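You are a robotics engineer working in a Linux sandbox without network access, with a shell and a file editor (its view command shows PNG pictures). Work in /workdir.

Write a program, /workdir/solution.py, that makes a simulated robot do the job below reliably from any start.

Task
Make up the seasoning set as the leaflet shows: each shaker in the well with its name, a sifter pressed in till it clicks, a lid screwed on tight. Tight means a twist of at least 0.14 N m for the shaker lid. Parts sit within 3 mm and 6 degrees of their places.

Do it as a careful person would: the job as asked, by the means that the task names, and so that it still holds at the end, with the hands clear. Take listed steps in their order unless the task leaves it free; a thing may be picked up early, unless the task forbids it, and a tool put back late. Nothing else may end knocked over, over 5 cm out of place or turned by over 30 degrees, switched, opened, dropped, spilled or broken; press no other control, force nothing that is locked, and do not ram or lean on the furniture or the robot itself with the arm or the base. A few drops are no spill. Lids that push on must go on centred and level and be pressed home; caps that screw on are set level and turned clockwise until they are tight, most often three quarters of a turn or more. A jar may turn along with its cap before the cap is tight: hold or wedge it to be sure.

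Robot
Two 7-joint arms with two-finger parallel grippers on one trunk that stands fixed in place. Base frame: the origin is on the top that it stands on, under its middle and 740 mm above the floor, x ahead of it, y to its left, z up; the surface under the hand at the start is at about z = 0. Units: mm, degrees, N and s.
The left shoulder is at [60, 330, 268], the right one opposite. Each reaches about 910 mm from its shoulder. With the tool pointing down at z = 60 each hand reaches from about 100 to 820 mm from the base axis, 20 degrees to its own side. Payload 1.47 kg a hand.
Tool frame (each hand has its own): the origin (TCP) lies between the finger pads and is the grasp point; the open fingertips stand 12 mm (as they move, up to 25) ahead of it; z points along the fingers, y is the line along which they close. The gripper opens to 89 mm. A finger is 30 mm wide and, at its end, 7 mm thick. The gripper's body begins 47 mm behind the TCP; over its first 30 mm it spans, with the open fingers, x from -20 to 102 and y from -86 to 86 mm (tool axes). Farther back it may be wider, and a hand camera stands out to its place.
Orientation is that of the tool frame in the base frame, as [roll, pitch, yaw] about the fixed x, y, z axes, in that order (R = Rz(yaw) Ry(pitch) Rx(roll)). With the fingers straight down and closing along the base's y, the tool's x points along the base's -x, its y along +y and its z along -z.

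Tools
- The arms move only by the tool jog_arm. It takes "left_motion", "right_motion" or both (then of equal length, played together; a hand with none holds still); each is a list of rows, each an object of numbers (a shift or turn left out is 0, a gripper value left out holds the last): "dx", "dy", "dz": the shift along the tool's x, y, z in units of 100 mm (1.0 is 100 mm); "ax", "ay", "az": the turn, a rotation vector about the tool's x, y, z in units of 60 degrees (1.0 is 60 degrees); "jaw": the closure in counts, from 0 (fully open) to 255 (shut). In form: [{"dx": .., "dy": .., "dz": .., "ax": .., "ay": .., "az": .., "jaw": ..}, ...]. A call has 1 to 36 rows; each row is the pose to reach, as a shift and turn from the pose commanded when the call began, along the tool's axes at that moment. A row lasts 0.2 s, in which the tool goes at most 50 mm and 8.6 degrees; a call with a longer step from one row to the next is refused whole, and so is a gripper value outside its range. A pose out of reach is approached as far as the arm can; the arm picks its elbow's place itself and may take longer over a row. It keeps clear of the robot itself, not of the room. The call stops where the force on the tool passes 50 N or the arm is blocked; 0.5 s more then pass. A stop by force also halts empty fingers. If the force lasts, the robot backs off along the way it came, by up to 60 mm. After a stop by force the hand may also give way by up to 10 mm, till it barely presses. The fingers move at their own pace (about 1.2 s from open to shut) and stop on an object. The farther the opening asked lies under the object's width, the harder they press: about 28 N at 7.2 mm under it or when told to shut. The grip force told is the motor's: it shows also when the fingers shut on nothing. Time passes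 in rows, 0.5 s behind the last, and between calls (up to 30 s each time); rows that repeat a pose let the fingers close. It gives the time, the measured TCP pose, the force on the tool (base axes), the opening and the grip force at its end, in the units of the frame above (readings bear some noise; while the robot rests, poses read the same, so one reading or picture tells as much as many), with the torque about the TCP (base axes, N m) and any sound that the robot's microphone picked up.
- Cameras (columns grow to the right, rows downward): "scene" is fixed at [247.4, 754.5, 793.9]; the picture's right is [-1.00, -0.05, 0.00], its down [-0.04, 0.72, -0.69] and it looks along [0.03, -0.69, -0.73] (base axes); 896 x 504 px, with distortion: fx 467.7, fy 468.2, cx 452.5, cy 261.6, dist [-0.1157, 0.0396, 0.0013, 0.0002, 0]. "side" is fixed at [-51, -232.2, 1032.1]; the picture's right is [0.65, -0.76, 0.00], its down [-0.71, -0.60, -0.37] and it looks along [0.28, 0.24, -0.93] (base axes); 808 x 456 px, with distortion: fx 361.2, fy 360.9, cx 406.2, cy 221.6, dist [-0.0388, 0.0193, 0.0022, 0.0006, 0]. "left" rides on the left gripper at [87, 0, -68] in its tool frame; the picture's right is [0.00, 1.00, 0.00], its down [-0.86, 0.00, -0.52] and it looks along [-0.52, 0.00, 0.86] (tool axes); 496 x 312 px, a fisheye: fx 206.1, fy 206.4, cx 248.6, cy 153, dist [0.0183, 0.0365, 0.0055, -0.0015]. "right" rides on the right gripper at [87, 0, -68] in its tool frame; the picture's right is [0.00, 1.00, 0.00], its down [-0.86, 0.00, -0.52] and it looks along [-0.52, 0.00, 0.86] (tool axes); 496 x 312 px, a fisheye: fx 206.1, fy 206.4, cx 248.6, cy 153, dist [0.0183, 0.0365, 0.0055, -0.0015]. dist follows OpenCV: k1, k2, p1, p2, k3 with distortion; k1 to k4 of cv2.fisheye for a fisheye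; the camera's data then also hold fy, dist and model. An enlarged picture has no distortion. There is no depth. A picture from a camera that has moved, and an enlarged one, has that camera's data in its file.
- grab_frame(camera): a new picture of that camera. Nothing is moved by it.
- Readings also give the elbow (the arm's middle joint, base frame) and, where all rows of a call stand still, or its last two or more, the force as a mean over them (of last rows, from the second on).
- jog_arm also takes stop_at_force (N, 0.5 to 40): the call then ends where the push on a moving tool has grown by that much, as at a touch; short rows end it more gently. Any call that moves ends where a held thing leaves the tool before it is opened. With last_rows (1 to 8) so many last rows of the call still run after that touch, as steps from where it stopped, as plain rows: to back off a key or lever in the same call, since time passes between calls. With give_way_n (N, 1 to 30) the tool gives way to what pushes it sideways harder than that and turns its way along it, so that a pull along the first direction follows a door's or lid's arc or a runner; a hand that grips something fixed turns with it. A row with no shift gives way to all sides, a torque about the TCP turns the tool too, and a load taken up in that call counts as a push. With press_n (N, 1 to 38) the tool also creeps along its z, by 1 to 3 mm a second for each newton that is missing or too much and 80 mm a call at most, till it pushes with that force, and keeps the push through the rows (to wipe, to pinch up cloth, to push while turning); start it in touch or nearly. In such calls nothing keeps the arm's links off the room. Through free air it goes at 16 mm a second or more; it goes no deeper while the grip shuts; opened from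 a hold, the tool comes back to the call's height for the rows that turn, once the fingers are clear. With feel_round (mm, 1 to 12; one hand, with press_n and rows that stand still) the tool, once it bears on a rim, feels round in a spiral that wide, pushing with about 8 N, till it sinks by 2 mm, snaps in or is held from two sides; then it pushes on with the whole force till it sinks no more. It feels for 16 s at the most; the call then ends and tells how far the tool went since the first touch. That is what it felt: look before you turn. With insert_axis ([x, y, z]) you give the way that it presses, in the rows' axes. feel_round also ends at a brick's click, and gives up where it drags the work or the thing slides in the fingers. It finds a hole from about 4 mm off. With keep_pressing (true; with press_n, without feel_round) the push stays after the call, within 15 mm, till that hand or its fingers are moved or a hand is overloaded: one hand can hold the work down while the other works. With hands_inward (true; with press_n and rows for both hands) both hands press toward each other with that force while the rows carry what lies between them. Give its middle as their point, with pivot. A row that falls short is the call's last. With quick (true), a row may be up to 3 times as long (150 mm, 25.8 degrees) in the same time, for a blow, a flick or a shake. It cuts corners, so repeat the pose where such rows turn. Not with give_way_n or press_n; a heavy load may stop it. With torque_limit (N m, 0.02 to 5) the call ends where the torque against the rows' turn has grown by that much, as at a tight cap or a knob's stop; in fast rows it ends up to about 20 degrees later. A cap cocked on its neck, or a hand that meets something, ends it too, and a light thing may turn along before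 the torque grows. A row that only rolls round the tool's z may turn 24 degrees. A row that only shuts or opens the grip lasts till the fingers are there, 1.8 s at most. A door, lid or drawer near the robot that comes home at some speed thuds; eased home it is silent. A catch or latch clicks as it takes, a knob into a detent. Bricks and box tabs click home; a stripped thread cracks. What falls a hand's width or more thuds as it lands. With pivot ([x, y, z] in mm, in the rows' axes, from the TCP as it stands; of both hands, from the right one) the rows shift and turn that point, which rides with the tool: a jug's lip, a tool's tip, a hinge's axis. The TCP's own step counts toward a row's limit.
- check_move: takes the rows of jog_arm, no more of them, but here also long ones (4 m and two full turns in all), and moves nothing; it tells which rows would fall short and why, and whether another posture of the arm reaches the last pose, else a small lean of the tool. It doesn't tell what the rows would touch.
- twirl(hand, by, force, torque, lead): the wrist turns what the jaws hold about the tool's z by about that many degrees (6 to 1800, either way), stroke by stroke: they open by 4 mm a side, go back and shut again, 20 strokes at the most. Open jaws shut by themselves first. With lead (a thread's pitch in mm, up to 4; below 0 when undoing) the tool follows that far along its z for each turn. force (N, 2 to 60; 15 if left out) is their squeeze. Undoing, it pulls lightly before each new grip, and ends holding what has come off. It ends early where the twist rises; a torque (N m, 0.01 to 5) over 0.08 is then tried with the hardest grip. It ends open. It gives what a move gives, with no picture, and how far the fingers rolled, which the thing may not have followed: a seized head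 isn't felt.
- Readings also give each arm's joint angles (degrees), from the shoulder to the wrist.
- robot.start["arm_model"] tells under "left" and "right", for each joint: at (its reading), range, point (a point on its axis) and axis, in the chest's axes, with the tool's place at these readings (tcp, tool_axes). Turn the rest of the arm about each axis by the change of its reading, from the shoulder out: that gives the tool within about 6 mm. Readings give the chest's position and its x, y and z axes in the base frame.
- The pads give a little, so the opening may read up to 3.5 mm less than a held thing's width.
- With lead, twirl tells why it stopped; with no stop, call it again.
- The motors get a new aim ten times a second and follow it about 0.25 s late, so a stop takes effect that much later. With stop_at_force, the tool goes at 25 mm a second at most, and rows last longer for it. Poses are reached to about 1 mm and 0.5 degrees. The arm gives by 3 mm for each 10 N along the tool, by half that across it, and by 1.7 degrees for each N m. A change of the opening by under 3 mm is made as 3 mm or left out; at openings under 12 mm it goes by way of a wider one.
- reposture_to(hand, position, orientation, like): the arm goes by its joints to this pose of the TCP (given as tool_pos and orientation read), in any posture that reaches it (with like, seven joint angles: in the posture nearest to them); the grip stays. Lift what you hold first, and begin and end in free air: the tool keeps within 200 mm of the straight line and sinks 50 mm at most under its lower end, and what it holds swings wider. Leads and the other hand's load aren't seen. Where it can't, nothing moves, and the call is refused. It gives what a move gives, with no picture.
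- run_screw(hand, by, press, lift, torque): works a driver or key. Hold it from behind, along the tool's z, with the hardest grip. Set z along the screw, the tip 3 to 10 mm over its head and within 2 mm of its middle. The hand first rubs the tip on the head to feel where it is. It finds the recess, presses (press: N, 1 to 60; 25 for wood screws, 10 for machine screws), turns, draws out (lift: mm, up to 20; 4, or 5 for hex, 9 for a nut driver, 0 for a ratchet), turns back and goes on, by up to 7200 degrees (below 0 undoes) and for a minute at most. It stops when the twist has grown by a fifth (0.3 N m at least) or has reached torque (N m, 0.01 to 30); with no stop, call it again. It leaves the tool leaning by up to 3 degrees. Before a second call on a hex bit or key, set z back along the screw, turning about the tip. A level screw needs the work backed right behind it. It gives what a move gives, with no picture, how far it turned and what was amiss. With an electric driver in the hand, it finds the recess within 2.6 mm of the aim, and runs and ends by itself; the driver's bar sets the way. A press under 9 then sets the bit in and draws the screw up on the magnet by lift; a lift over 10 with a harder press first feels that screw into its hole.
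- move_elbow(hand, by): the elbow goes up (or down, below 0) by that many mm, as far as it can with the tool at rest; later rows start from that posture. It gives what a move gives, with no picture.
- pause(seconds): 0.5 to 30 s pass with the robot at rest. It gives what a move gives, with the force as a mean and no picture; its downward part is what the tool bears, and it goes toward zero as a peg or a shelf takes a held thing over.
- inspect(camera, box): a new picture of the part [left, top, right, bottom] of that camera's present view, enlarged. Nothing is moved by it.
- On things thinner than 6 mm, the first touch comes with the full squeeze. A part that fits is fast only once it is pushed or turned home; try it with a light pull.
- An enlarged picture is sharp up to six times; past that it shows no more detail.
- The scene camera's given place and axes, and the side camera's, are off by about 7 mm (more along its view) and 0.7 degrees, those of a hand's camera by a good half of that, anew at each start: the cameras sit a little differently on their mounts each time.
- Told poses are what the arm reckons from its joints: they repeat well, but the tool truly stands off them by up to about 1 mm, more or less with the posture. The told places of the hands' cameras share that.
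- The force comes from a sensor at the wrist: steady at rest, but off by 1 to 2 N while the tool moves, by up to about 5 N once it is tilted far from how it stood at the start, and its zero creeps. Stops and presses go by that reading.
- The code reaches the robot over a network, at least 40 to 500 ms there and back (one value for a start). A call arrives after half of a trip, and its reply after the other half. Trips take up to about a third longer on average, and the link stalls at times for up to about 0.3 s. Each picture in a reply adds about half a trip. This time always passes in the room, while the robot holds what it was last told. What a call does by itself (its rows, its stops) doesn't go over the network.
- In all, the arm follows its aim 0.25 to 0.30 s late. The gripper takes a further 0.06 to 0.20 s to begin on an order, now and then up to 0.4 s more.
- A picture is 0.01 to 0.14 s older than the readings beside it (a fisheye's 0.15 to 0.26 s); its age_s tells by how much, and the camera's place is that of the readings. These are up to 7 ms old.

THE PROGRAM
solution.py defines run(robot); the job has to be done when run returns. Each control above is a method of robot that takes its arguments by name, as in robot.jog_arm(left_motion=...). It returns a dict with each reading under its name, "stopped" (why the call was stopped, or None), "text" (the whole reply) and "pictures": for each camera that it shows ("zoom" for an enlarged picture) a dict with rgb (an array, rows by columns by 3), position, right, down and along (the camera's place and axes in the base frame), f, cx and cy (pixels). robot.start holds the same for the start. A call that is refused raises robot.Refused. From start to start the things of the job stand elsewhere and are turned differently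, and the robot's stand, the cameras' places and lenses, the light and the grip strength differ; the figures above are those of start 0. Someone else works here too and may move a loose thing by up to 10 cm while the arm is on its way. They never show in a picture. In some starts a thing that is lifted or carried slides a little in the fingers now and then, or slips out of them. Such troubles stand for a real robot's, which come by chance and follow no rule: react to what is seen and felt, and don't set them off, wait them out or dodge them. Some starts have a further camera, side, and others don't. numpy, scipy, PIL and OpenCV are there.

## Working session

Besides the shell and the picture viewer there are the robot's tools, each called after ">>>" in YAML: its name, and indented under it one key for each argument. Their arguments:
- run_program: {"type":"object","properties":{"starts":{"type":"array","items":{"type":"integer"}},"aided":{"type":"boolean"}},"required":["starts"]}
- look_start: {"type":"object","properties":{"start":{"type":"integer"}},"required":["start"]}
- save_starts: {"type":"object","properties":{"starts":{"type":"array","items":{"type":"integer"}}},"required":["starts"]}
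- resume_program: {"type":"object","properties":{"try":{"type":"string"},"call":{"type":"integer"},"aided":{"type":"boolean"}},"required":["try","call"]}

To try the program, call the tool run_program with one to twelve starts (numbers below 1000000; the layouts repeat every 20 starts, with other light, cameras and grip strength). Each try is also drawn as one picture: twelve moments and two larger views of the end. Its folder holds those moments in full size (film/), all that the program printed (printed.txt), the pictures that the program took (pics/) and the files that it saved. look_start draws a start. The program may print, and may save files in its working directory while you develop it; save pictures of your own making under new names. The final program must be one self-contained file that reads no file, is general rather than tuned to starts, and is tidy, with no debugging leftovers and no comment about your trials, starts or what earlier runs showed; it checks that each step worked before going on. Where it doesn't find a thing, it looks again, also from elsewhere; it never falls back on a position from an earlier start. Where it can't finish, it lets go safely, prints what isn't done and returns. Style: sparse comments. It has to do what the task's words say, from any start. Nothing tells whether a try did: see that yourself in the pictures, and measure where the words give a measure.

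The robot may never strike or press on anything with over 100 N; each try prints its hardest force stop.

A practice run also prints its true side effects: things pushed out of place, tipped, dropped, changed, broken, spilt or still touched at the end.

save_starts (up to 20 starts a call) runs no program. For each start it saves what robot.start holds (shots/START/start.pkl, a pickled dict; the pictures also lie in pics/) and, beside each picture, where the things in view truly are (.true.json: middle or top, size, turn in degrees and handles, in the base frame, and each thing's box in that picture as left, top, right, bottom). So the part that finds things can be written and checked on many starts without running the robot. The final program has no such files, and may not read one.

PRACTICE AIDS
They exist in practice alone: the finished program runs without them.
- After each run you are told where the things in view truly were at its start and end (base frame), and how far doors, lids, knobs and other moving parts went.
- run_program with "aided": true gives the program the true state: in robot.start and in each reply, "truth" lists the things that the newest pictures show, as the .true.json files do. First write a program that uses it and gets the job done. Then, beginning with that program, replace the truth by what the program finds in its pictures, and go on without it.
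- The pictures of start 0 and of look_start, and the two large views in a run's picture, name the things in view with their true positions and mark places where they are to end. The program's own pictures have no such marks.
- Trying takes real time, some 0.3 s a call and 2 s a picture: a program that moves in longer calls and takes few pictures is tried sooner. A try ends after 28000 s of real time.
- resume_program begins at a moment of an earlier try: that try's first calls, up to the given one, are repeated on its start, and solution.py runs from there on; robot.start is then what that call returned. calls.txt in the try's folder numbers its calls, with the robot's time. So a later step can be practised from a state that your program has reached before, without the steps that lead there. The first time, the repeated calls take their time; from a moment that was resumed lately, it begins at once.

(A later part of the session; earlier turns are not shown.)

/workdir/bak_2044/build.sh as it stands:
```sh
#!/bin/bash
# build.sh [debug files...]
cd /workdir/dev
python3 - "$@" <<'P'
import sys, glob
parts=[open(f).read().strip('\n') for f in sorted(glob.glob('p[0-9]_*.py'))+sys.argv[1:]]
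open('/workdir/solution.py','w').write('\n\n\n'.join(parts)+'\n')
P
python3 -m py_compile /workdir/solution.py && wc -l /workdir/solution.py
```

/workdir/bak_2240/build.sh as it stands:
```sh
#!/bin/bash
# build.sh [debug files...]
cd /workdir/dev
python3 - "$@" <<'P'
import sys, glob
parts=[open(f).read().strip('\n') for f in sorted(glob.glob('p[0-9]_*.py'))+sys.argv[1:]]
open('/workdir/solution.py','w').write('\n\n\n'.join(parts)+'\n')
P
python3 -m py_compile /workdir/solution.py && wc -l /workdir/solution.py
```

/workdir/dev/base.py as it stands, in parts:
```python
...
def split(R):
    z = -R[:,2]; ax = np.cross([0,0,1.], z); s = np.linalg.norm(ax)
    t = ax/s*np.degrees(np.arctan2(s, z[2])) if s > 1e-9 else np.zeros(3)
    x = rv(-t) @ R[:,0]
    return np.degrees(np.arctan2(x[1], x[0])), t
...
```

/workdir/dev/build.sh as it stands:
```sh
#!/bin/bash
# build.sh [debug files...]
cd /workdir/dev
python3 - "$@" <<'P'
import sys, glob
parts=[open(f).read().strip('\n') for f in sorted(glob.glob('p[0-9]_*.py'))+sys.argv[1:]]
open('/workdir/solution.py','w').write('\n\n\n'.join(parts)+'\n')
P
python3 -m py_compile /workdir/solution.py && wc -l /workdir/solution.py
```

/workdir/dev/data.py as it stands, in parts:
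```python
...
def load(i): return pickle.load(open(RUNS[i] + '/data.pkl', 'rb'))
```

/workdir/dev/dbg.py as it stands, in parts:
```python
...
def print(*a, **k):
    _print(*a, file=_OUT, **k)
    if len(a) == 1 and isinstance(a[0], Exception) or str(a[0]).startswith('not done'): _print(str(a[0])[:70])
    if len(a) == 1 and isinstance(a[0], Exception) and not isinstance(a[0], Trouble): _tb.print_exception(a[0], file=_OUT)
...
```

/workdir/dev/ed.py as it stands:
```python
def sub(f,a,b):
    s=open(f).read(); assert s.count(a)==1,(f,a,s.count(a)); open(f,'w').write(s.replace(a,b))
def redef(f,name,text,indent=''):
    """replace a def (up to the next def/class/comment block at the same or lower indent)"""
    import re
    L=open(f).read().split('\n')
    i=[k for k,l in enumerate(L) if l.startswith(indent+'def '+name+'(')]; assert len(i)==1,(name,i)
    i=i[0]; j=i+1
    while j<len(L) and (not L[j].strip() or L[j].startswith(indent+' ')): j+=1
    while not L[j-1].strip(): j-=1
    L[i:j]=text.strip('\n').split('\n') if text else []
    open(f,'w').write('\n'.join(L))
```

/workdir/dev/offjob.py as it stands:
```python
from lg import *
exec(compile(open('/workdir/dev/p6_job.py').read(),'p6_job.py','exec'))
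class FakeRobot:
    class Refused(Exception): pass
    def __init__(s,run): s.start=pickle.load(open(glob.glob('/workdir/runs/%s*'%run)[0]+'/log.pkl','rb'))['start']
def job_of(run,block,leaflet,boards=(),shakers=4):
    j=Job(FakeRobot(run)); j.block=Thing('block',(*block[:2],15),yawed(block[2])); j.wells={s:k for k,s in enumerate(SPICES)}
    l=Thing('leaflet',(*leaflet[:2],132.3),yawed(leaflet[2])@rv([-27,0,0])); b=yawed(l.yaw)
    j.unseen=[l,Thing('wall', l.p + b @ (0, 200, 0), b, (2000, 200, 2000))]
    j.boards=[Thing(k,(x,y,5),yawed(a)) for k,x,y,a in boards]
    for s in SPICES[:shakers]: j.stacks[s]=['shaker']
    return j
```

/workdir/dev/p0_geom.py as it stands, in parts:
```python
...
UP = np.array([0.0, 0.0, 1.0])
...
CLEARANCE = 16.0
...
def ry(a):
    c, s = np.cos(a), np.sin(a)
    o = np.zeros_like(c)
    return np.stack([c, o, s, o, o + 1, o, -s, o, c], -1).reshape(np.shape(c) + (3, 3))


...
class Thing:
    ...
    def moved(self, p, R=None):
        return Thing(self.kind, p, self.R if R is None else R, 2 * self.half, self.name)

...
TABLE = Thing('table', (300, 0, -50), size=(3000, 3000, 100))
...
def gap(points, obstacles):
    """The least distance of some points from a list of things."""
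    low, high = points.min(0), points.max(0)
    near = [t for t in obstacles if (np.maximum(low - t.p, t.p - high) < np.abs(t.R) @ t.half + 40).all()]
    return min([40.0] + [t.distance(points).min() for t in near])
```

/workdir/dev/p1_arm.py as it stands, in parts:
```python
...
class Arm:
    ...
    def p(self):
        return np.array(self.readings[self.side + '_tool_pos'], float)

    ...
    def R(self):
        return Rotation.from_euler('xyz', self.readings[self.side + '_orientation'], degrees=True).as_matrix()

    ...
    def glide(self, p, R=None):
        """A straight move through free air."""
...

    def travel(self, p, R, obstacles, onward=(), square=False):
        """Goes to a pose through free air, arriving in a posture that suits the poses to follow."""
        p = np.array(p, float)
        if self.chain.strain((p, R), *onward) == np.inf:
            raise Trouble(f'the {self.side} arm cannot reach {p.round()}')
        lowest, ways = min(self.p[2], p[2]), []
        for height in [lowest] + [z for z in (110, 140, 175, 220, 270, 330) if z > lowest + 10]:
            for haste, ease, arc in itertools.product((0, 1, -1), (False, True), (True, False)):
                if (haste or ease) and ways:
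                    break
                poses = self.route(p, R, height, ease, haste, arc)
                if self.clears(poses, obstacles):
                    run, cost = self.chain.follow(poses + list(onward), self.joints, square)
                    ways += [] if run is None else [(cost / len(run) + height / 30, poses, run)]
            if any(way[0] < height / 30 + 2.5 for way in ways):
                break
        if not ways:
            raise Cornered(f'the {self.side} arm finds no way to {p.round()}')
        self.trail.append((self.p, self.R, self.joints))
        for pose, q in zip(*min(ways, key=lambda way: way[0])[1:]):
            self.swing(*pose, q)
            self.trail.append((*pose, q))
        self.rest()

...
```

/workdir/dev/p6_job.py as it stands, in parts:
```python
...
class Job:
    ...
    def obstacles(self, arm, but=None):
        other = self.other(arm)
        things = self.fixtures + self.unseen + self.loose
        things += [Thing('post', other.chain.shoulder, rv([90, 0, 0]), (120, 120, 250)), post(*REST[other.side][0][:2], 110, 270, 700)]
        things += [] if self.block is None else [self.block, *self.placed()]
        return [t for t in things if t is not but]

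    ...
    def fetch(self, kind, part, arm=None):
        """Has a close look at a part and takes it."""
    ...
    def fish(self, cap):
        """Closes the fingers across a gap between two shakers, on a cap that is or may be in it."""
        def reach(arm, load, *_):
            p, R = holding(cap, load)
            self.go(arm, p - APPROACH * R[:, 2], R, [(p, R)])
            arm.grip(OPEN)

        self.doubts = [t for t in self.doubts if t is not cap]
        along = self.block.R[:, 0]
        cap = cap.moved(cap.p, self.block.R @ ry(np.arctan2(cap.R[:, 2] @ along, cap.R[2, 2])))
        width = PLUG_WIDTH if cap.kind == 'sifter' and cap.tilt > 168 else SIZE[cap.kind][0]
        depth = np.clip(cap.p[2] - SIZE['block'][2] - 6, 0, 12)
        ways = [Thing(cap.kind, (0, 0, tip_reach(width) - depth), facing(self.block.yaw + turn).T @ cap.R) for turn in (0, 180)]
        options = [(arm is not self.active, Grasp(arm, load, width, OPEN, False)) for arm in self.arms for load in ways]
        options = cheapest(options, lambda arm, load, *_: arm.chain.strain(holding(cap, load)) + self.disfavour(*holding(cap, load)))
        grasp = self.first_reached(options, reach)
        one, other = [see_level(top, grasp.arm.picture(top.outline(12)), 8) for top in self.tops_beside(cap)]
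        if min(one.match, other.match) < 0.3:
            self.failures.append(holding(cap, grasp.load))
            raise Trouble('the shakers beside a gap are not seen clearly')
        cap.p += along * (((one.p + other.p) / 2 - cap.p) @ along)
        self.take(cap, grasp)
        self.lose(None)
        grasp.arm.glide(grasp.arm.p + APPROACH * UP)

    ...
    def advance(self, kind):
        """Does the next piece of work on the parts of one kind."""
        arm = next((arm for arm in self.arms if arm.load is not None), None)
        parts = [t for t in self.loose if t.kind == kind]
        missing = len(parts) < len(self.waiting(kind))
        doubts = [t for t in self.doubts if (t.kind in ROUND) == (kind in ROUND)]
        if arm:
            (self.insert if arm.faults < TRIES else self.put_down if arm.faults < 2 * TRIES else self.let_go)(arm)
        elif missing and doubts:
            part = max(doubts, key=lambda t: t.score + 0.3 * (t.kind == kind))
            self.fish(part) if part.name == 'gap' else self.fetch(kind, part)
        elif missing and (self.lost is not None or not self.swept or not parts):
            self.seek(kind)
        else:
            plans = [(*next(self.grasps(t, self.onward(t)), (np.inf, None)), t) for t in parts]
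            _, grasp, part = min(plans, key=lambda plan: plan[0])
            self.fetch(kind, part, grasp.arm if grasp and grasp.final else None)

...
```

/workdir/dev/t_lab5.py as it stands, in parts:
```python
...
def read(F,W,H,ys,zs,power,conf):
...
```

```bash
cd /workdir/dev; cat > /tmp/e.py <<'E'
from ed import *
sub('p1_arm.py','''    def travel(self, p, R, obstacles, onward=(), square=False):
''','''    def rise(self, obstacles):
        """Lifts the hand straight out of a tight spot, where a move by the joints could stray into something."""
        shape, lifts = self.shape() @ self.R.T + self.p, np.arange(0, 75, 15)
        rooms = [min(gap(shape + lift * UP, obstacles), CLEARANCE) for lift in lifts]
        best = np.argmax(rooms)
        if rooms[best] > rooms[0] + 3 and min(rooms[:best]) > rooms[0] - 1.5:
            self.glide(self.p + lifts[best] * UP)

    def travel(self, p, R, obstacles, onward=(), square=False):
''')
sub('p1_arm.py','''        lowest, ways = min(self.p[2], p[2]), []
''','''        self.rise(obstacles)
        lowest, ways = min(self.p[2], p[2]), []
''')
sub('p6_job.py','''cap = cap.moved(cap.p, self.block.R @ ry(''','''cap = Thing(cap.kind, cap.p, self.block.R @ ry(''')
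sub('p6_job.py','''            self.fish(part) if part.name == 'gap' else self.fetch(kind, part)
''','''            if part.name == 'gap':
                self.fish(part)
            else:
                self.fetch(kind, part)
''')
E
PYTHONPATH=.:$PYTHONPATH python3 /tmp/e.py
cat > /tmp/a.py <<'E'
from offjob import *
import sys
# how often, and by how much, would rise act in logged runs?
def un(t): return None if t is None else Thing(*t)
for run in ['043_start461','041_start345','041_start350','041_start352']:
    d=pickle.load(open(glob.glob('/workdir/runs/%s*'%run)[0]+'/log.pkl','rb'))
    L=d['log']; S=d['states'] if 'states' in d else d[[k for k in d if k not in('log','start')][0]]
    j=Job(FakeRobot(run)); out=[]
    for k in range(1,len(L)):
        e,prev=L[k],L[k-1]
        if e['control']!='reposture_to' or prev['control']=='reposture_to' or prev['side']!=e['side']: continue
        st=[s for s in S if s['k']<=k]
        if not st: continue
        s=st[-1]
        j.block=un(s['block']); j.wells=s['wells']; j.stacks=s['stacks']; j.boards=[un(t) for t in s['boards']]; j.unseen=[un(t) for t in s['unseen']]; j.loose=[un(t) for t in s['loose']]
        arm=j.left if e['side']=='left' else j.right
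        arm.readings[arm.side+'_tool_pos']=prev['p']; arm.readings[arm.side+'_orientation']=Rotation.from_matrix(prev['R']).as_euler('xyz',degrees=True); arm.readings[arm.side+'_gripper_width']=prev['width']
        arm.load=None if e['load'] is None else Thing(*e['load'])
        arm.glide=lambda p,k=k,prev=prev: out.append((k+1,prev['where'],int(p[2]-prev['p'][2])))
        arm.rise(j.obstacles(arm)+j.boards+[TABLE])
    print(run,out[:14])
E
PYTHONPATH=.:$PYTHONPATH python3 /tmp/a.py
```

```text
043_start461 [(170, 'fetch/glide', 45), (455, 'fetch/glide', 45), (620, 'fetch/glide', 30), (622, 'put_down/go/travel/swing/rest', 45), (846, 'fetch/fish/glide', 15)]
041_start345 []
041_start350 []
041_start352 []
```

```bash
cd /workdir/dev; cat p3_fit.py
```

```text
# ---------------------------------------------------------------- fitting things to pictures

# How the tints fall across a border, from its inner to its outer side; 1 is a clear border.
GREY, LIGHT, PALE, HOLE, BOARD, ANY = (0, 4, 0), (4, 0, 0), (2, 3, 0), (-3, 0, 0), (3, -1, 8), (0, 0, 0)
BORDER = np.dtype([('at', 'f4', 3), ('out', 'f4', 3), ('face', 'f4', 3), ('key', 'f4', 3), ('room', 'f4'), ('exact', '?')])


def straight(a, b, out, face, key, room, step, exact=True):
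    """A border from a to b on a face; room is how far its two sides keep their looks."""
    count = max(round(np.linalg.norm(np.subtract(b, a)) / step), 1)
    return np.array([(a + np.subtract(b, a) * (i + 0.5) / count, out, face, key, room, exact)
                     for i in range(count)], BORDER)


def circle(x, y, z, radius, key, room, count, slope=0):
    """A round border; with a slope it counts only on the side that is near the camera (or far, below 0)."""
    outs = rz(np.arange(count) * 2 * np.pi / count)[:, :, 0]
    return np.array([((x, y, z) + radius * out, out, unit(UP + slope * out), key, room, True) for out in outs], BORDER)


def hoop(z, radius, end, room, count):
    """The end of a round wall, as seen on that wall."""
    borders = circle(0, 0, z, radius, ANY, room, count)
    borders['face'], borders['out'] = borders['out'], end * UP
    return borders


def rectangle(x, y, z, length, width, key, room, step, corner=2):
    sides = []
    for turn, (a, b) in zip(rz(np.arange(4) * np.pi / 2), [(length / 2, width / 2), (width / 2, length / 2)] * 2):
        sides.append(straight(turn @ (a, corner - b, z) + (x, y, 0), turn @ (a, b - corner, z) + (x, y, 0),
                              turn[:, 0], UP, key, room, step))
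    return np.concatenate(sides)


def turned(borders, R):
    borders = borders.copy()
    for field in ('at', 'out', 'face'):
        borders[field] = borders[field] @ R.T
    return borders


def shaker_borders():
    front, side = np.array([1, 0, 0]), np.array([0, 1, 0])
    face = [straight((x, -15, z), (x, 15, z), out * UP, front, PALE, room, 4.5)
            for x, z, out, room in ((21.2, 10.2, 1, 3), (21.2, -1.9, -1, 3), (20.5, 15.8, -1, 4), (20.6, -30.6, 1, 3))]
    for s in (-1, 1):
        face += [straight((21.3, 16.05 * s, -1), (21.3, 16.05 * s, 9), s * side, front, PALE, 2, 3.4),
                 straight((20.5, 20 * s, -28), (20.5, 20 * s, 14), -s * side, front, PALE, 6, 8, False),
                 straight((0, 16.5 * s, 26), (0, 16.5 * s, 35), s * side, front, GREY, 6, 4, False)]
    face.append(straight((20, -17, 22), (20, 17, 22), front, UP, GREY, 6, 5, False))
    return np.concatenate([turned(np.concatenate(face), yawed(90 * k)) for k in range(4)]
                          + [circle(0, 0, 35.9, 17, PALE, 2, 24), circle(0, 0, 35.3, 13.65, np.negative(LIGHT), 2, 20)])


HOLES_AT = np.vstack([(0, 0), 8 * rz(np.arange(6) * np.pi / 3)[:, :2, 0]])
SIFTER_HOLES = np.concatenate([circle(x, y, 5.5, 1.8, HOLE, 1.8, 10) for x, y in HOLES_AT])
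BORDERS = {
    'shaker': shaker_borders(),
    'lid': np.concatenate([circle(0, 0, 10, 19.65, ANY, 4, 48), hoop(9.1, 20.55, 1, 4, 48), hoop(-10, 20.7, -1, 4, 24),
                           turned(circle(0, 0, 10, 20.7, ANY, 3, 36), FLIP), turned(circle(0, 0, 10, 18.3, ANY, 2, 36), FLIP)]),
    'sifter': np.concatenate([circle(0, 0, 5.5, 16.4, ANY, 4, 36), hoop(1.5, 16.87, -1, 2, 24), SIFTER_HOLES, turned(SIFTER_HOLES, FLIP),
                              turned(circle(0, 0, -1.5, 16.8, ANY, 3, 36), FLIP), turned(circle(0, 0, 5.5, 12.6, ANY, 2, 24), FLIP)]),
    'lid board': rectangle(0, 0, 5, 220, 220, BOARD, 12, 10, 14),
    'shaker board': rectangle(0, 0, 5, 190, 190, BOARD, 12, 10, 14),
    'leaflet': np.concatenate([straight((-205, -2, -148.5), (205, -2, -148.5), -UP, (0, -1, 0), GREY, 16, 8)] + [
        straight((210 * s, -2, -145), (210 * s, -2, 30), (s, 0, 0), (0, -1, 0), GREY, 16, 8) for s in (-1, 1)]),
    'block': np.concatenate([rectangle(0, 0, 15, 304, 96, PALE, 12, 6)]
                            + [rectangle(x, WELL_Y, 15, WELL_WIDTH, WELL_WIDTH, np.negative(LIGHT), 12, 5) for x in WELL_X]),
}

# Caps in the fingers lie in shadow and in front of anything; so does a sifter in its shaker.
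CLOSE_BORDERS = {
    'shaker': BORDERS['shaker'],
    'neck': np.concatenate([circle(0, 0, 0, 13.4, ANY, 2, 48), circle(0, 0, 0, 17, ANY, 2, 48)]),
    'lid': np.concatenate([circle(0, 0, 10, 19.65, ANY, 3, 72), circle(0, 0, -10, 20.7, ANY, 4, 48, 50),
                           circle(0, 0, 8.9, 20.5, ANY, 1, 32, 50)]),
    'sifter': np.concatenate([circle(0, 0, 5.5, 16.25, ANY, 3, 48, -3.5), circle(0, 0, 1.5, 16.87, ANY, 2, 24, 50), SIFTER_HOLES]),
}


def clearness(fall, key):
    clear = sum(fall[..., k] * key[..., k] for k in range(3))
    return clear if key.any(-1).all() else np.where(key.any(-1), clear, 4 * np.linalg.norm(fall, axis=-1))


def agreement(borders, views, p, R, blur):
    """For many poses, how well the pictures show borders where a thing would have them, give or take blur mm."""
    blur = min(blur, borders['room'].max())
    step = borders['out'] * np.minimum(blur, borders['room'])[:, None]
    sides = np.concatenate([borders['at'] - step, borders['at'] + step]).astype(np.float32)
    sides = np.c_[sides, np.ones(len(sides), np.float32)]
    total = np.zeros(len(p))
    for view in views:
        near = view.inside(view.project(p), -np.linalg.norm(step + borders['at'], axis=1).max() * view.scale(p.mean(0)))
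        if not near.any():
            continue
        away = p[near] - view.position
        poses = (view.matrix @ np.concatenate([R[near], away[..., None]], 2)).astype(np.float32)
        u, v, depth = (poses[:, k] @ sides.T for k in range(3))
        depth = np.maximum(depth, 1)
        tints = sample(view.tinted, np.stack([u / depth, v / depth], -1), 0.45 * blur * view.scale(p[near].mean(0)))
        clear = clearness(tints[:, :len(borders)] - tints[:, len(borders):], borders['key'])
        eye = -np.einsum('nij,ni->nj', R[near], away).astype(np.float32)
        shown = (eye @ borders['face'].T - (borders['at'] * borders['face']).sum(1)) / np.linalg.norm(eye, axis=1)[:, None]
        total[near] += np.nansum(np.clip(3 * shown - 0.3, 0, 1) * (clear / (1 + np.abs(clear)) - 0.15), 1)
    return total / len(borders)


def search(thing, views, spread, blurs, borders=None, count=200, axes=np.eye(3)):
    """Moves a thing to where it agrees best with the pictures; spread is in mm and degrees, along the axes."""
    borders = BORDERS[thing.kind] if borders is None else borders
    random = np.random.default_rng(0)
    mean, root = np.zeros(6), np.diag(np.array(spread, float)) @ np.kron(np.eye(2), axes.T)
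    for blur in blurs:
        tries = mean + random.standard_normal((count, len(root))) @ root
        tries[0] = mean
        score = agreement(borders, views, thing.p + tries[:, :3], rv(tries[:, 3:]) @ thing.R, blur)
        best = tries[np.argsort(-score)[:count // 12]]
        root = np.vstack([(best - best.mean(0)) * 1.1 / np.sqrt(len(best)), 0.3 * np.linalg.qr(root)[1]])
        mean = best[:len(best) // 2].mean(0)
    found = thing.moved(thing.p + mean[:3], rv(mean[3:]) @ thing.R)
    found.score = score.max()
    return found


def sightings(view, thing, reach, blockers=(), borders=None):
    """Where a thing's borders lie in a picture, within reach mm: points, pixels, directions across, and clearness."""
    borders = BORDERS[thing.kind] if borders is None else borders
    points = thing.place(borders['at'])
    facing_us = (unit(view.position - points) * (borders['face'] @ thing.R.T)).sum(1)
    keep = borders['exact'] & (facing_us > 0.2) & view.sees(points, blockers)
    borders, points = borders[keep], points[keep]
    at, scale = view.project(points), view.scale(thing.p)
    along = unit(view.project(points + np.cross(borders['face'], borders['out']) @ thing.R.T) - at)
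    across = view.project(points + borders['out'] @ thing.R.T) - at
    across -= along * (across * along).sum(1, keepdims=True)
    span = np.maximum(np.minimum(reach * scale, 0.7 * borders['room'] * np.linalg.norm(across, axis=1)), 2.0)
    across = unit(across)
    sigma = max(reach * scale / 8, 1.0)
    ticks = np.linspace(-1, 1, 21)
    line = at[:, None] + across[:, None] * (span[:, None] * ticks)[..., None]
    inner, outer = (sum(sample(view.colours, line + (side * across + shift * along)[:, None] * sigma, sigma)
                        for shift in (-2, 0, 2)) for side in (-1.2, 1.2))
    fall = 3 * (inner - outer) / np.mean(inner + outer, 1, keepdims=True) @ TINTS.T
    clear = np.nan_to_num(clearness(fall, borders['key'][:, None]))
    peaks = (clear[:, 1:-1] >= clear[:, 2:]) & (clear[:, 1:-1] > clear[:, :-2])
    best = (clear[:, 1:-1] * peaks * np.exp(-ticks[1:-1] ** 2)).argmax(1)
    row = np.arange(len(best))
    a, b, c = (clear[row, best + k] for k in range(3))
    offset = (ticks[best + 1] + 0.1 * np.clip((a - c) / (2 * (a - 2 * b + c) - 1e-9), -1, 1)) * span
    return borders['at'], at + across * offset[:, None], across / scale, np.clip(2 * b - 0.2, 0, 1) * peaks[row, best]


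def misfit(view, thing, seen):
    local, pixels, across, _ = seen
    return ((view.project(thing.place(local)) - pixels) * across).sum(1)


def solve(misfits, weights, start, spread, tolerance):
    """Robust least squares, with each unknown held near zero by its spread."""
    x, spread = np.array(start, float), np.array(spread, float)
    free = np.flatnonzero(spread)
    for _ in range(5):
        r = misfits(x)
        J = np.array([(misfits(x + 0.01 * np.eye(len(x))[k]) - r) / 0.01 for k in free]).T.reshape(len(r), len(free))
        w = weights / (1 + (r / tolerance) ** 2) ** 2 / 0.4 ** 2
        hold = 1 / spread[free] ** 2
        x[free] -= np.linalg.solve(J.T * w @ J + np.diag(hold), J.T * w @ r + hold * x[free])
    return x


def fit(thing, views, spread, reaches=(2.5, 1.5, 1.0), blockers=(), borders=None, axes=np.eye(3)):
    """Lays a thing's borders onto those in the pictures. Its match is the share of them that is found in place."""
    def posed(x):
        return thing.moved(thing.p + axes @ x[:3], rv(axes @ x[3:]) @ thing.R)

    def misfits(x):
        return np.concatenate([misfit(view, posed(x), s) for view, s in zip(views, seen)])

    x = np.zeros(6)
    for reach in reaches:
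        seen = [sightings(view, posed(x), reach, blockers, borders) for view in views]
        weights = np.concatenate([s[3] for s in seen])
        x = solve(misfits, weights, x, spread, 0.6 * reach)
    found = posed(x)
    found.score = thing.score
    found.match = (weights * np.exp(-(misfits(x) / (0.6 * min(reach, 1))) ** 2)).sum() / max(len(weights), 20)
    return found


def calibrate(arm, views, block):
    """Finds how a hand's camera sits on its mount from several pictures of the block; gives the block's place."""
    def misfits(x):
        arm.mount = x[:6]
        posed = [block.moved(block.p + x[6:9] + slack[:3], yawed(x[9]) @ block.R @ rv(slack[3:])) for slack in x[10:].reshape(-1, 6)]
        return np.concatenate([misfit(*each) for each in zip(views, posed, seen)])

    seen, matches = [], []
    for view in views:
        alone = search(block, [view], (6, 6, 5, 0, 0, 1.5), (8, 6, 4, 3, 2, 1.5))
        alone = fit(alone, [view], (9, 9, 9, 1, 1, 3), (3, 2, 1.2))
        seen.append(sightings(view, alone, 1.2))
        matches.append(alone.match)
    # Besides the mount and the block, each picture has a little slack: the arm stands off its told poses.
    spread = (3, 3, 3, 0.35, 0.35, 0.35, 20, 20, 0, 5) + (0.4, 0.4, 0.4, 1, 0.15, 0.04) * len(views)
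    x = np.r_[arm.mount, np.zeros(len(spread) - 6)]
    for tolerance in (20, 3, 1):
        x = solve(misfits, np.concatenate([s[3] * (match > 0.5) for s, match in zip(seen, matches)]), x, spread, tolerance)
    arm.mount = x[:6]
    block = block.moved(block.p + x[6:9], yawed(x[9]) @ block.R)
    block.match = np.median(matches)
    return block
```

```bash
cd /workdir/dev; cat p4_find.py
```

```text
# ---------------------------------------------------------------- finding things

LIKELY = 0.45  # the score from which a part seen from afar is worth a look


def turns_of(*steps):
    """Turns for pairs of a tilt and the step between the directions to which a thing leans."""
    return np.array([yawed(a) @ rv([0, tilt, 0]) for tilt, step in steps for a in np.arange(0, 360 if tilt else 90, step)])


def floor_under(places, supports):
    """The height of what lies under each place."""
    floor = np.zeros(places.shape[:-1])
    for thing in supports:
        inside = box_distance((places - thing.p[:2]) @ thing.R[:2, :2], thing.half[:2]) < -4
        floor = np.maximum(floor, inside * (thing.p[2] + thing.half[2]))
    return floor


def rest_heights(kind, places, turns, supports):
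    """For each turn and place, how high a thing's middle is when it lies there."""
    outlines = Thing(kind, (0, 0, 0)).outline(step=18) @ turns.transpose(0, 2, 1)
    supports = [t for t in supports if t.distance(np.c_[places, np.full(len(places), t.p[2])]).min() < 40]
    return np.array([(floor_under(places[:, None] + points[:, :2], supports) - points[:, 2]).max(1) for points in outlines])


def peaks(borders, views, places, turns, heights, blur, count, apart):
    """The best poses, some way apart, out of all places and turns."""
    heights = np.broadcast_to(heights, (len(turns), len(places)))
    score = np.stack([agreement(borders, views, np.c_[places, z], np.tile(R, (len(places), 1, 1)), blur)
                      for R, z in zip(turns, heights)], 1)
    best, found = score.max(1), []
    while len(found) < count and best.max() > -np.inf:
        k = best.argmax()
        turn = score[k].argmax()
        found.append((at_height(places[k], heights[turn, k]), turns[turn]))
        best[np.linalg.norm(places - places[k], axis=1) < apart] = -np.inf
    return found


def grid(low, high, step):
    return np.stack(np.meshgrid(*(np.arange(a, b + step / 2, step) for a, b in zip(low, high))), -1).reshape(-1, 2).astype(float)


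def find_large(kind, views, low, high):
    """The block, a board or the leaflet, somewhere between two corners."""
    lean = rv([-LEAFLET_LEAN * (kind == 'leaflet'), 0, 0])
    yaws = np.arange(0, 90, 7.5) if 'board' in kind else np.arange(-135, -44, 5)
    turns, height = rz(np.radians(yaws)) @ lean, SIZE[kind][2] / 2 * lean[2, 2]
    borders = BORDERS[kind][::len(BORDERS[kind]) // 40]
    tries = [search(Thing(kind, p, R), views, (8, 8, 0, 0, 0, 3), (12, 8, 6, 4, 3), count=120)
             for p, R in peaks(borders, views, grid(low, high, 14), turns, height, 12, 3, 30)]
    return fit(max(tries, key=lambda t: t.score), views, (6, 6, 0, 0, 0, 3), (4, 3))


def settle_shaker(shaker, views):
    shaker = search(shaker, views, (4, 4, 4, 9, 9, 9), (5, 4, 3.5, 3, 2.5), BORDERS['shaker'][::2], 150)
    shaker = search(shaker, views, (1.5, 1.5, 1.5, 4, 4, 4), (2.5, 2, 1.5, 1.5), count=120)
    shaker = fit(shaker, views, (2, 2, 2, 4, 4, 4))
    shaker.score += shaker.match
    return shaker


def liveliest(views, places, share):
    """The places around which the pictures look least like plain wood."""
    ball = 24 * unit(lattice((-1, -1, -1), (1, 1, 1), 1)) + np.c_[places, np.full(len(places), 35)][:, None]
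    grey = np.array([sample(view.tinted, view.project(ball), 2 * view.scale(ball.mean((0, 1))))[..., 1] for view in views])
    wood = np.median([np.median(view.tinted[3][..., 1]) for view in views])
    spread = np.sqrt(grey.var(2) + 0.15 * (grey.mean(2) - wood) ** 2)
    mean = np.nansum(spread, 0) / (np.isfinite(spread).sum(0) + 0.3)
    return places[mean >= np.quantile(mean, 1 - share)]


def distinct(things, least, apart):
    kept = []
    for thing in sorted(things, key=lambda t: -t.score):
        if thing.score > least and all(np.linalg.norm(thing.p - other.p) > apart for other in kept):
            kept.append(thing)
    return kept


SHAKER_TURNS = [turns_of((0, 18)), turns_of((90, 15)), turns_of((25, 60), (50, 40), (72, 30), (180, 30))]


def find_shakers(views, places, count, supports):
    broad = BORDERS['shaker'][BORDERS['shaker']['room'] > 2][::2]
    places = liveliest(views, places, min(600 / len(places), 1))
    starts = [start for turns in SHAKER_TURNS
              for start in peaks(broad, views, places, turns, rest_heights('shaker', places, turns, supports), 5, count, 16)]
    return distinct([settle_shaker(Thing('shaker', p, R), views) for p, R in starts], LIKELY, 40)


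def lettering(view, thing, middle, right, up, width, height):
    """The dark print in a field on a thing, cut to its extent; None where the field is not in sight."""
    u, v = np.meshgrid(np.linspace(-0.5, 0.5, 160), np.linspace(0.5, -0.5, 48))
    points = thing.place(middle + u[..., None] * width * np.array(right) + v[..., None] * height * np.array(up))
    if not view.sees(points).all():
        return None
    light = sample(view.tinted, view.project(points), 0.7)[..., 0]
    return cut(cv2.morphologyEx(light, cv2.MORPH_BLACKHAT, np.ones((23, 13))))


def cut(ink):
    ink = np.clip(ink / (np.percentile(ink, 95) + 1e-6), 0, 1)
    rows = np.flatnonzero(np.percentile(ink, 85, 1) > 0.45)
    if len(rows) < 5:
        return np.zeros(64 * 12)
    ink = ink[rows[0]:rows[-1] + 1].astype(np.float32)
    columns = np.flatnonzero(ink.max(0) > 0.28)
    ink = cv2.resize(ink[:, columns[0]:columns[-1] + 1], (64, 12), interpolation=cv2.INTER_AREA)
    ink = cv2.GaussianBlur(ink, (0, 0), 0.9).ravel()
    return unit(ink - ink.mean())


def written(word):
    letters = [cv2.putText(np.zeros((90, 70), np.uint8), letter, (10, 70), cv2.FONT_HERSHEY_SIMPLEX, 2, 255, 8)
               for letter in word.upper()]
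    return cut(np.hstack([np.pad(letter[:, letter.any(0)], ((0, 0), (3, 3))) for letter in letters]))


WORDS = np.array([written(word) for word in SPICES])


def spice_read(likeness):
    """The name that some print is clearly most like, or None."""
    second, first = np.sort(likeness)[-2:]
    return SPICES[likeness.argmax()] if first > max(second + 0.15, 0.4) else None


def read_label(shaker, views):
    """The name on the labels in sight."""
    total, weight = np.zeros(len(SPICES)), 1e-6
    for view, turn in itertools.product(views, rz(np.arange(4) * np.pi / 2)):
        side = shaker.moved(shaker.p, shaker.R @ turn)
        shown = unit(view.position - side.place([21, 0, 4])) @ side.R[:, 0]
        inks = [lettering(view, side, (21.2, y, 4.15 + z), (0, 1, 0), UP, 29.5, 9.5)
                for y in (0, -1, 1) for z in (0, -1, 1, -2, 2) if shown > 0.25]
        readings = [WORDS @ ink for ink in inks if ink is not None]
        if readings:
            total, weight = total + shown ** 2 * max(readings, key=max), weight + shown ** 2
    return spice_read(total / weight)


def read_wells(block, views):
    """The number of the well for each spice."""
    wells = {}
    for well, x in enumerate(WELL_X):
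        inks = [lettering(view, block, (x, -30, 15), (1, 0, 0), (0, 1, 0), 66, 22) for view in views]
        likeness = np.mean([WORDS @ ink for ink in inks if ink is not None] or np.zeros((1, len(SPICES))), 0)
        wells[spice_read(likeness)] = well
    if set(wells) != set(SPICES):
        raise Trouble('the names on the block are not readable')
    return wells


DISC = circle(0, 0, 0, 18.5, GREY, 7, 20)


CAP_TURNS = {'sifter': [turns_of((0, 90), (25, 45), (55, 30)), turns_of((125, 30), (155, 45), (180, 360))],
             'lid': [turns_of((0, 90), (25, 45), (50, 30)), turns_of((90, 15)), turns_of((130, 30), (155, 45), (180, 360))]}


def spun(sifter, views):
    """A sifter, turned so that its holes lie on those in the pictures."""
    R = sifter.R @ rz(np.radians(np.arange(0, 60, 3.0)))
    return sifter.moved(sifter.p, R[agreement(BORDERS['sifter'], views, np.tile(sifter.p, (len(R), 1)), R, 1.8).argmax()])


def settle_cap(cap, views, rough=True):
    if rough:
        broad = BORDERS[cap.kind][BORDERS[cap.kind]['room'] >= 2]
        cap = search(cap, views, (2, 2, 3, 8, 8, 8), (3, 2.5, 2, 1.5, 1.2), broad, 150)
    cap = search(spun(cap, views) if cap.kind == 'sifter' else cap, views, (1, 1, 1, 3, 3, 3), (1.8, 1.2, 0.8), count=120)
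    cap = fit(cap, views, (3, 3, 3, 8, 8, 8), (1.5, 1))
    cap.score = 2 * cap.score / len(views) + cap.match
    return cap


PLATE = np.array([point for point in grid((-12, -12), (12, 12), 1.5) if np.hypot(*point) < 12])
PERFORATION = np.exp(-(cKDTree(HOLES_AT).query(PLATE)[0] / 2.2) ** 2)


def perforations(view, height):
    """The sifters' faces in a picture: the pixels of each one's middle hole and of a mm along each of its axes."""
    scale = view.picture['f'] * view.told[2, 2] / (height - view.position[2])
    dark = cv2.GaussianBlur(view.tinted[0], (0, 0), 2 * scale) - cv2.GaussianBlur(view.tinted[0], (0, 0), scale)
    spots = np.argwhere(dark[..., 0] >= np.maximum(cv2.dilate(dark[..., 0], np.ones((int(3 * scale) | 1,) * 2)), 0.025))[:, ::-1]
    if len(spots) < len(HOLES_AT):
        return []
    around = cKDTree(spots).query(spots, len(HOLES_AT))[1][:, 1:]
    warps = np.linalg.inv(HOLES_AT[1:3]) @ (spots[around] - spots[:, None])[:, list(itertools.combinations(range(6), 2))]
    stretch = np.linalg.svd(warps, compute_uv=False) / scale
    apt = (np.abs(stretch[..., 0] - 1) < 0.45) & (stretch[..., 1] > 0.25)
    patches = sample([dark], spots[np.nonzero(apt)[0], None] + PLATE @ warps[apt], 0.7)[..., 0]
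    likeness = np.zeros(apt.shape)
    likeness[apt] = np.nan_to_num(unit(patches - patches.mean(1, keepdims=True)) @ unit(PERFORATION - PERFORATION.mean()))
    middles = np.flatnonzero(likeness.max(1) > likeness[around].max((1, 2), initial=0.68))
    return [spots[k] + np.vstack([(0, 0), warps[k, likeness[k].argmax()]]) for k in middles]


def by_its_holes(views, height):
    """Poses, one for each way up, of the sifters whose holes show."""
    found = []
    for view, pixels in [(view, pixels) for view in views for pixels in perforations(view, height)]:
        ray, *beside = unit(np.c_[pixels, np.ones(3)] @ np.linalg.inv(view.matrix).T)
        spin, (long, short), ways = np.linalg.svd(beside - ray, full_matrices=False)
        slope = np.arccos(short / long) + np.radians([[-8], [0], [8]])
        turns = []
        for angle in np.r_[slope, -slope]:
            x, y = spin @ [ways[0], np.cos(angle) * ways[1] + np.sin(angle) * ray]
            z = np.cross(x, y) * -np.sign(np.cross(x, y) @ ray)
            turns.append(np.c_[x, np.cross(z, x), z])
        turns = np.repeat(turns, 61, 0)
        places = view.position + np.tile(np.linspace(0.85, 1.15, 61), 6)[:, None] * ray / long - 5.5 * turns[:, :, 2]
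        for way in (np.eye(3), FLIP):
            score = agreement(BORDERS['sifter'], views, places, turns @ way, 1.8)
            found.append(Thing('sifter', places[score.argmax()], turns[score.argmax()] @ way))
            found[-1].score = 1 + score.max() / len(views)
    return found


def right_way_up(lid, views):
    """A lid's two ends have the same outline, but its top is smooth and its inside fluted."""
    shown = [unit(view.position - lid.p) @ lid.R[:, 2] * view.inside(view.project(lid.p)) for view in views]
    view, shown = max(zip(views, shown), key=lambda pair: abs(pair[1]))
    rings = np.multiply.outer((11, 13, 15, 16.5), rz(np.arange(90) * np.pi / 45)[:, :, 0]) + np.sign(shown) * lid.half[2] * UP
    light = sample(view.tinted, view.project(lid.place(rings)), 0.5 * view.scale(lid.p))[..., 0]
    smooth = np.abs(light - (np.roll(light, 2, 1) + np.roll(light, -2, 1)) / 2).mean() < 0.02
    if abs(shown) < 0.3 or smooth == (shown > 0):
        return lid
    other = lid.moved(lid.p, lid.R @ FLIP)
    other.score = lid.score
    return fit(other, views, (3, 3, 3, 8, 8, 8), (1.5, 1))


def find_cap(views, places, supports, solids, *guesses):
    """The likeliest lid or sifter at one of some places, whichever way up it lies."""
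    found = [settle_cap(Thing(guess.kind, guess.p, guess.R), views, rough) for guess in guesses for rough in (True, False)]
    for kind, families in CAP_TURNS.items():
        broad = BORDERS[kind][BORDERS[kind]['room'] >= 2]
        for turns in families:
            starts = peaks(broad, views, places, turns, rest_heights(kind, places, turns, supports), 2.5, 2, 6)
            found += [settle_cap(Thing(kind, p, R), views) for p, R in starts]
    for cap in found:
        cap.score -= max(abs(gap(cap.outline(step=10), supports + solids + [TABLE])) - 4, 0) / 15
    return max(found, key=lambda cap: cap.score)


def askew(lid, views):
    """Likely poses of a lid that has fallen on a shaker's neck and hangs there."""
    places, turns = grid(lid.p[:2] - 15, lid.p[:2] + 15, 3), turns_of((15, 30), (30, 20), (45, 15))
    return [Thing('lid', *pose) for pose in peaks(BORDERS['lid'], views, places, turns, lid.p[2] + 4, 2, 4, 3)]


def find_caps(views, places, count, supports, solids):
    heights, found = floor_under(places, supports) + np.array([[11], [21]]), []
    for top, _ in peaks(DISC, views, places, [np.eye(3)] * 2, heights, 6, count, 25):
        top = search(Thing('lid', top), views, (3, 3, 4, 0, 0, 0), (6, 4, 3), DISC, 100).p
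        showing = [view for view in views if view.sees(top + DISC['at'], supports + solids).mean() > 0.6]
        found += [find_cap(showing, grid(top[:2] - 9, top[:2] + 9, 3), supports, solids)] if showing else []
    for sifter in by_its_holes(views, 20):
        if 0 < sifter.p[2] < LID_TOP + 10 and all(np.linalg.norm(t.p - sifter.p) > 20 for t in solids):
            found.append(sifter)
    return distinct(found, LIKELY, 25)


def laid_flat(thing, views):
    """A thing that nearly stands on one of its ends is made to."""
    if (7 if thing.kind == 'lid' else 4) < thing.tilt < 173:
        return thing
    flat = thing.moved(thing.p, yawed(thing.yaw) @ (FLIP if thing.tilt > 90 else np.eye(3)))
    for floor in (0, BOARD_TOP, SIZE['block'][2]):
        if abs(thing.p[2] - thing.half[2] - floor) < 5:
            flat.p[2] = floor + thing.half[2]
    return fit(flat, views, (2, 2, 0.3, 0, 0, 2), (1.5, 1))


def see_level(thing, view, reach):
    """Fits a thing whose height and tilt are known."""
    borders, holes = CLOSE_BORDERS[thing.kind], thing.kind == 'sifter'
    places = thing.p[:2] + grid((-reach, -reach), (reach, reach), 0.8 if holes else 0.4)
    turns = thing.R @ rz(np.radians(np.arange(0, 60 if holes else 1, 6)))
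    starts = peaks(SIFTER_HOLES if holes else borders, [view], places, turns, thing.p[2], 1.2 if holes else 0.5, 4, 1.5)
    return max((fit(thing.moved(*start), [view], (2, 2, 0, 0, 0, 4 * holes), (1, 0.6, 0.5, 0.4), borders=borders) for start in starts),
               key=lambda t: t.match)


def see_held(held, view, axes):
    """Where a thing sits between the fingers, in which it may have slid or swung; axes are the tool's."""
    borders, spread = CLOSE_BORDERS[held.kind], np.array([3, 1.2, 3, 0.3, 6, 0])
    spin = np.array([0, 0, 0, 0, 0, 3 if held.kind == 'sifter' else 0.3])
    starts = [see_level(held, view, 5)] if held.kind in ROUND else []
    for shift in (0, 4.5, -4.5):
        near = search(held.moved(held.p + shift * axes[:, 0]), [view], spread, (3, 3, 2.5, 2, 1.5), borders[borders['room'] >= 2], 250, axes)
        near = spun(near, [view]) if held.kind == 'sifter' else near
        near = search(near, [view], spread / 3 + spin, (1.8, 1.5, 1, 0.7, 0.5), borders, 200, axes)
        far = near.place([0, 0, near.half[2]]) - near.half[0] * axes[:, 0]
        for turn in rv(np.outer(np.linspace(-6, 6, 9 if held.kind == 'lid' else 3), axes[:, 1])):
            starts.append(near.moved(far + turn @ (near.p - far), turn @ near.R))
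    return max((fit(start, [view], 2 * spread + spin + 0.3, (1, 0.6, 0.5, 0.4), borders=borders, axes=axes) for start in starts),
               key=lambda t: t.match)
```

```bash
cd /workdir/dev; ./build.sh; python3 -m pyflakes ../solution.py 2>&1 | head; python3 - <<'E'
import ast,re,collections
s=open('/workdir/solution.py').read()
t=ast.parse(s)
names=set()
for n in ast.walk(t):
    if isinstance(n,(ast.FunctionDef,ast.ClassDef)): names.add(n.name)
for n in t.body:
    if isinstance(n,ast.Assign):
        for x in ast.walk(n.targets[0]):
            if isinstance(x,ast.Name): names.add(x.id)
    if isinstance(n,(ast.Import,ast.ImportFrom)):
        for a in n.names: names.add(a.asname or a.name)
print('used once:',[n for n in names if len(re.findall(r'\b'+n+r'\b',s))<2])
print('open/file:',re.findall(r'\b(?:open\(|pickle|truth|json|imwrite|np\.load)',s))
print(max(map(len,s.split('\n'))))
E
cp ../solution.py ../bak_1200/solution_tidy3.py; cp p[0-9]_*.py ../bak_1200/
```

```text
1864 /workdir/solution.py
python3.13: No module named pyflakes
used once: []
open/file: []
141
```

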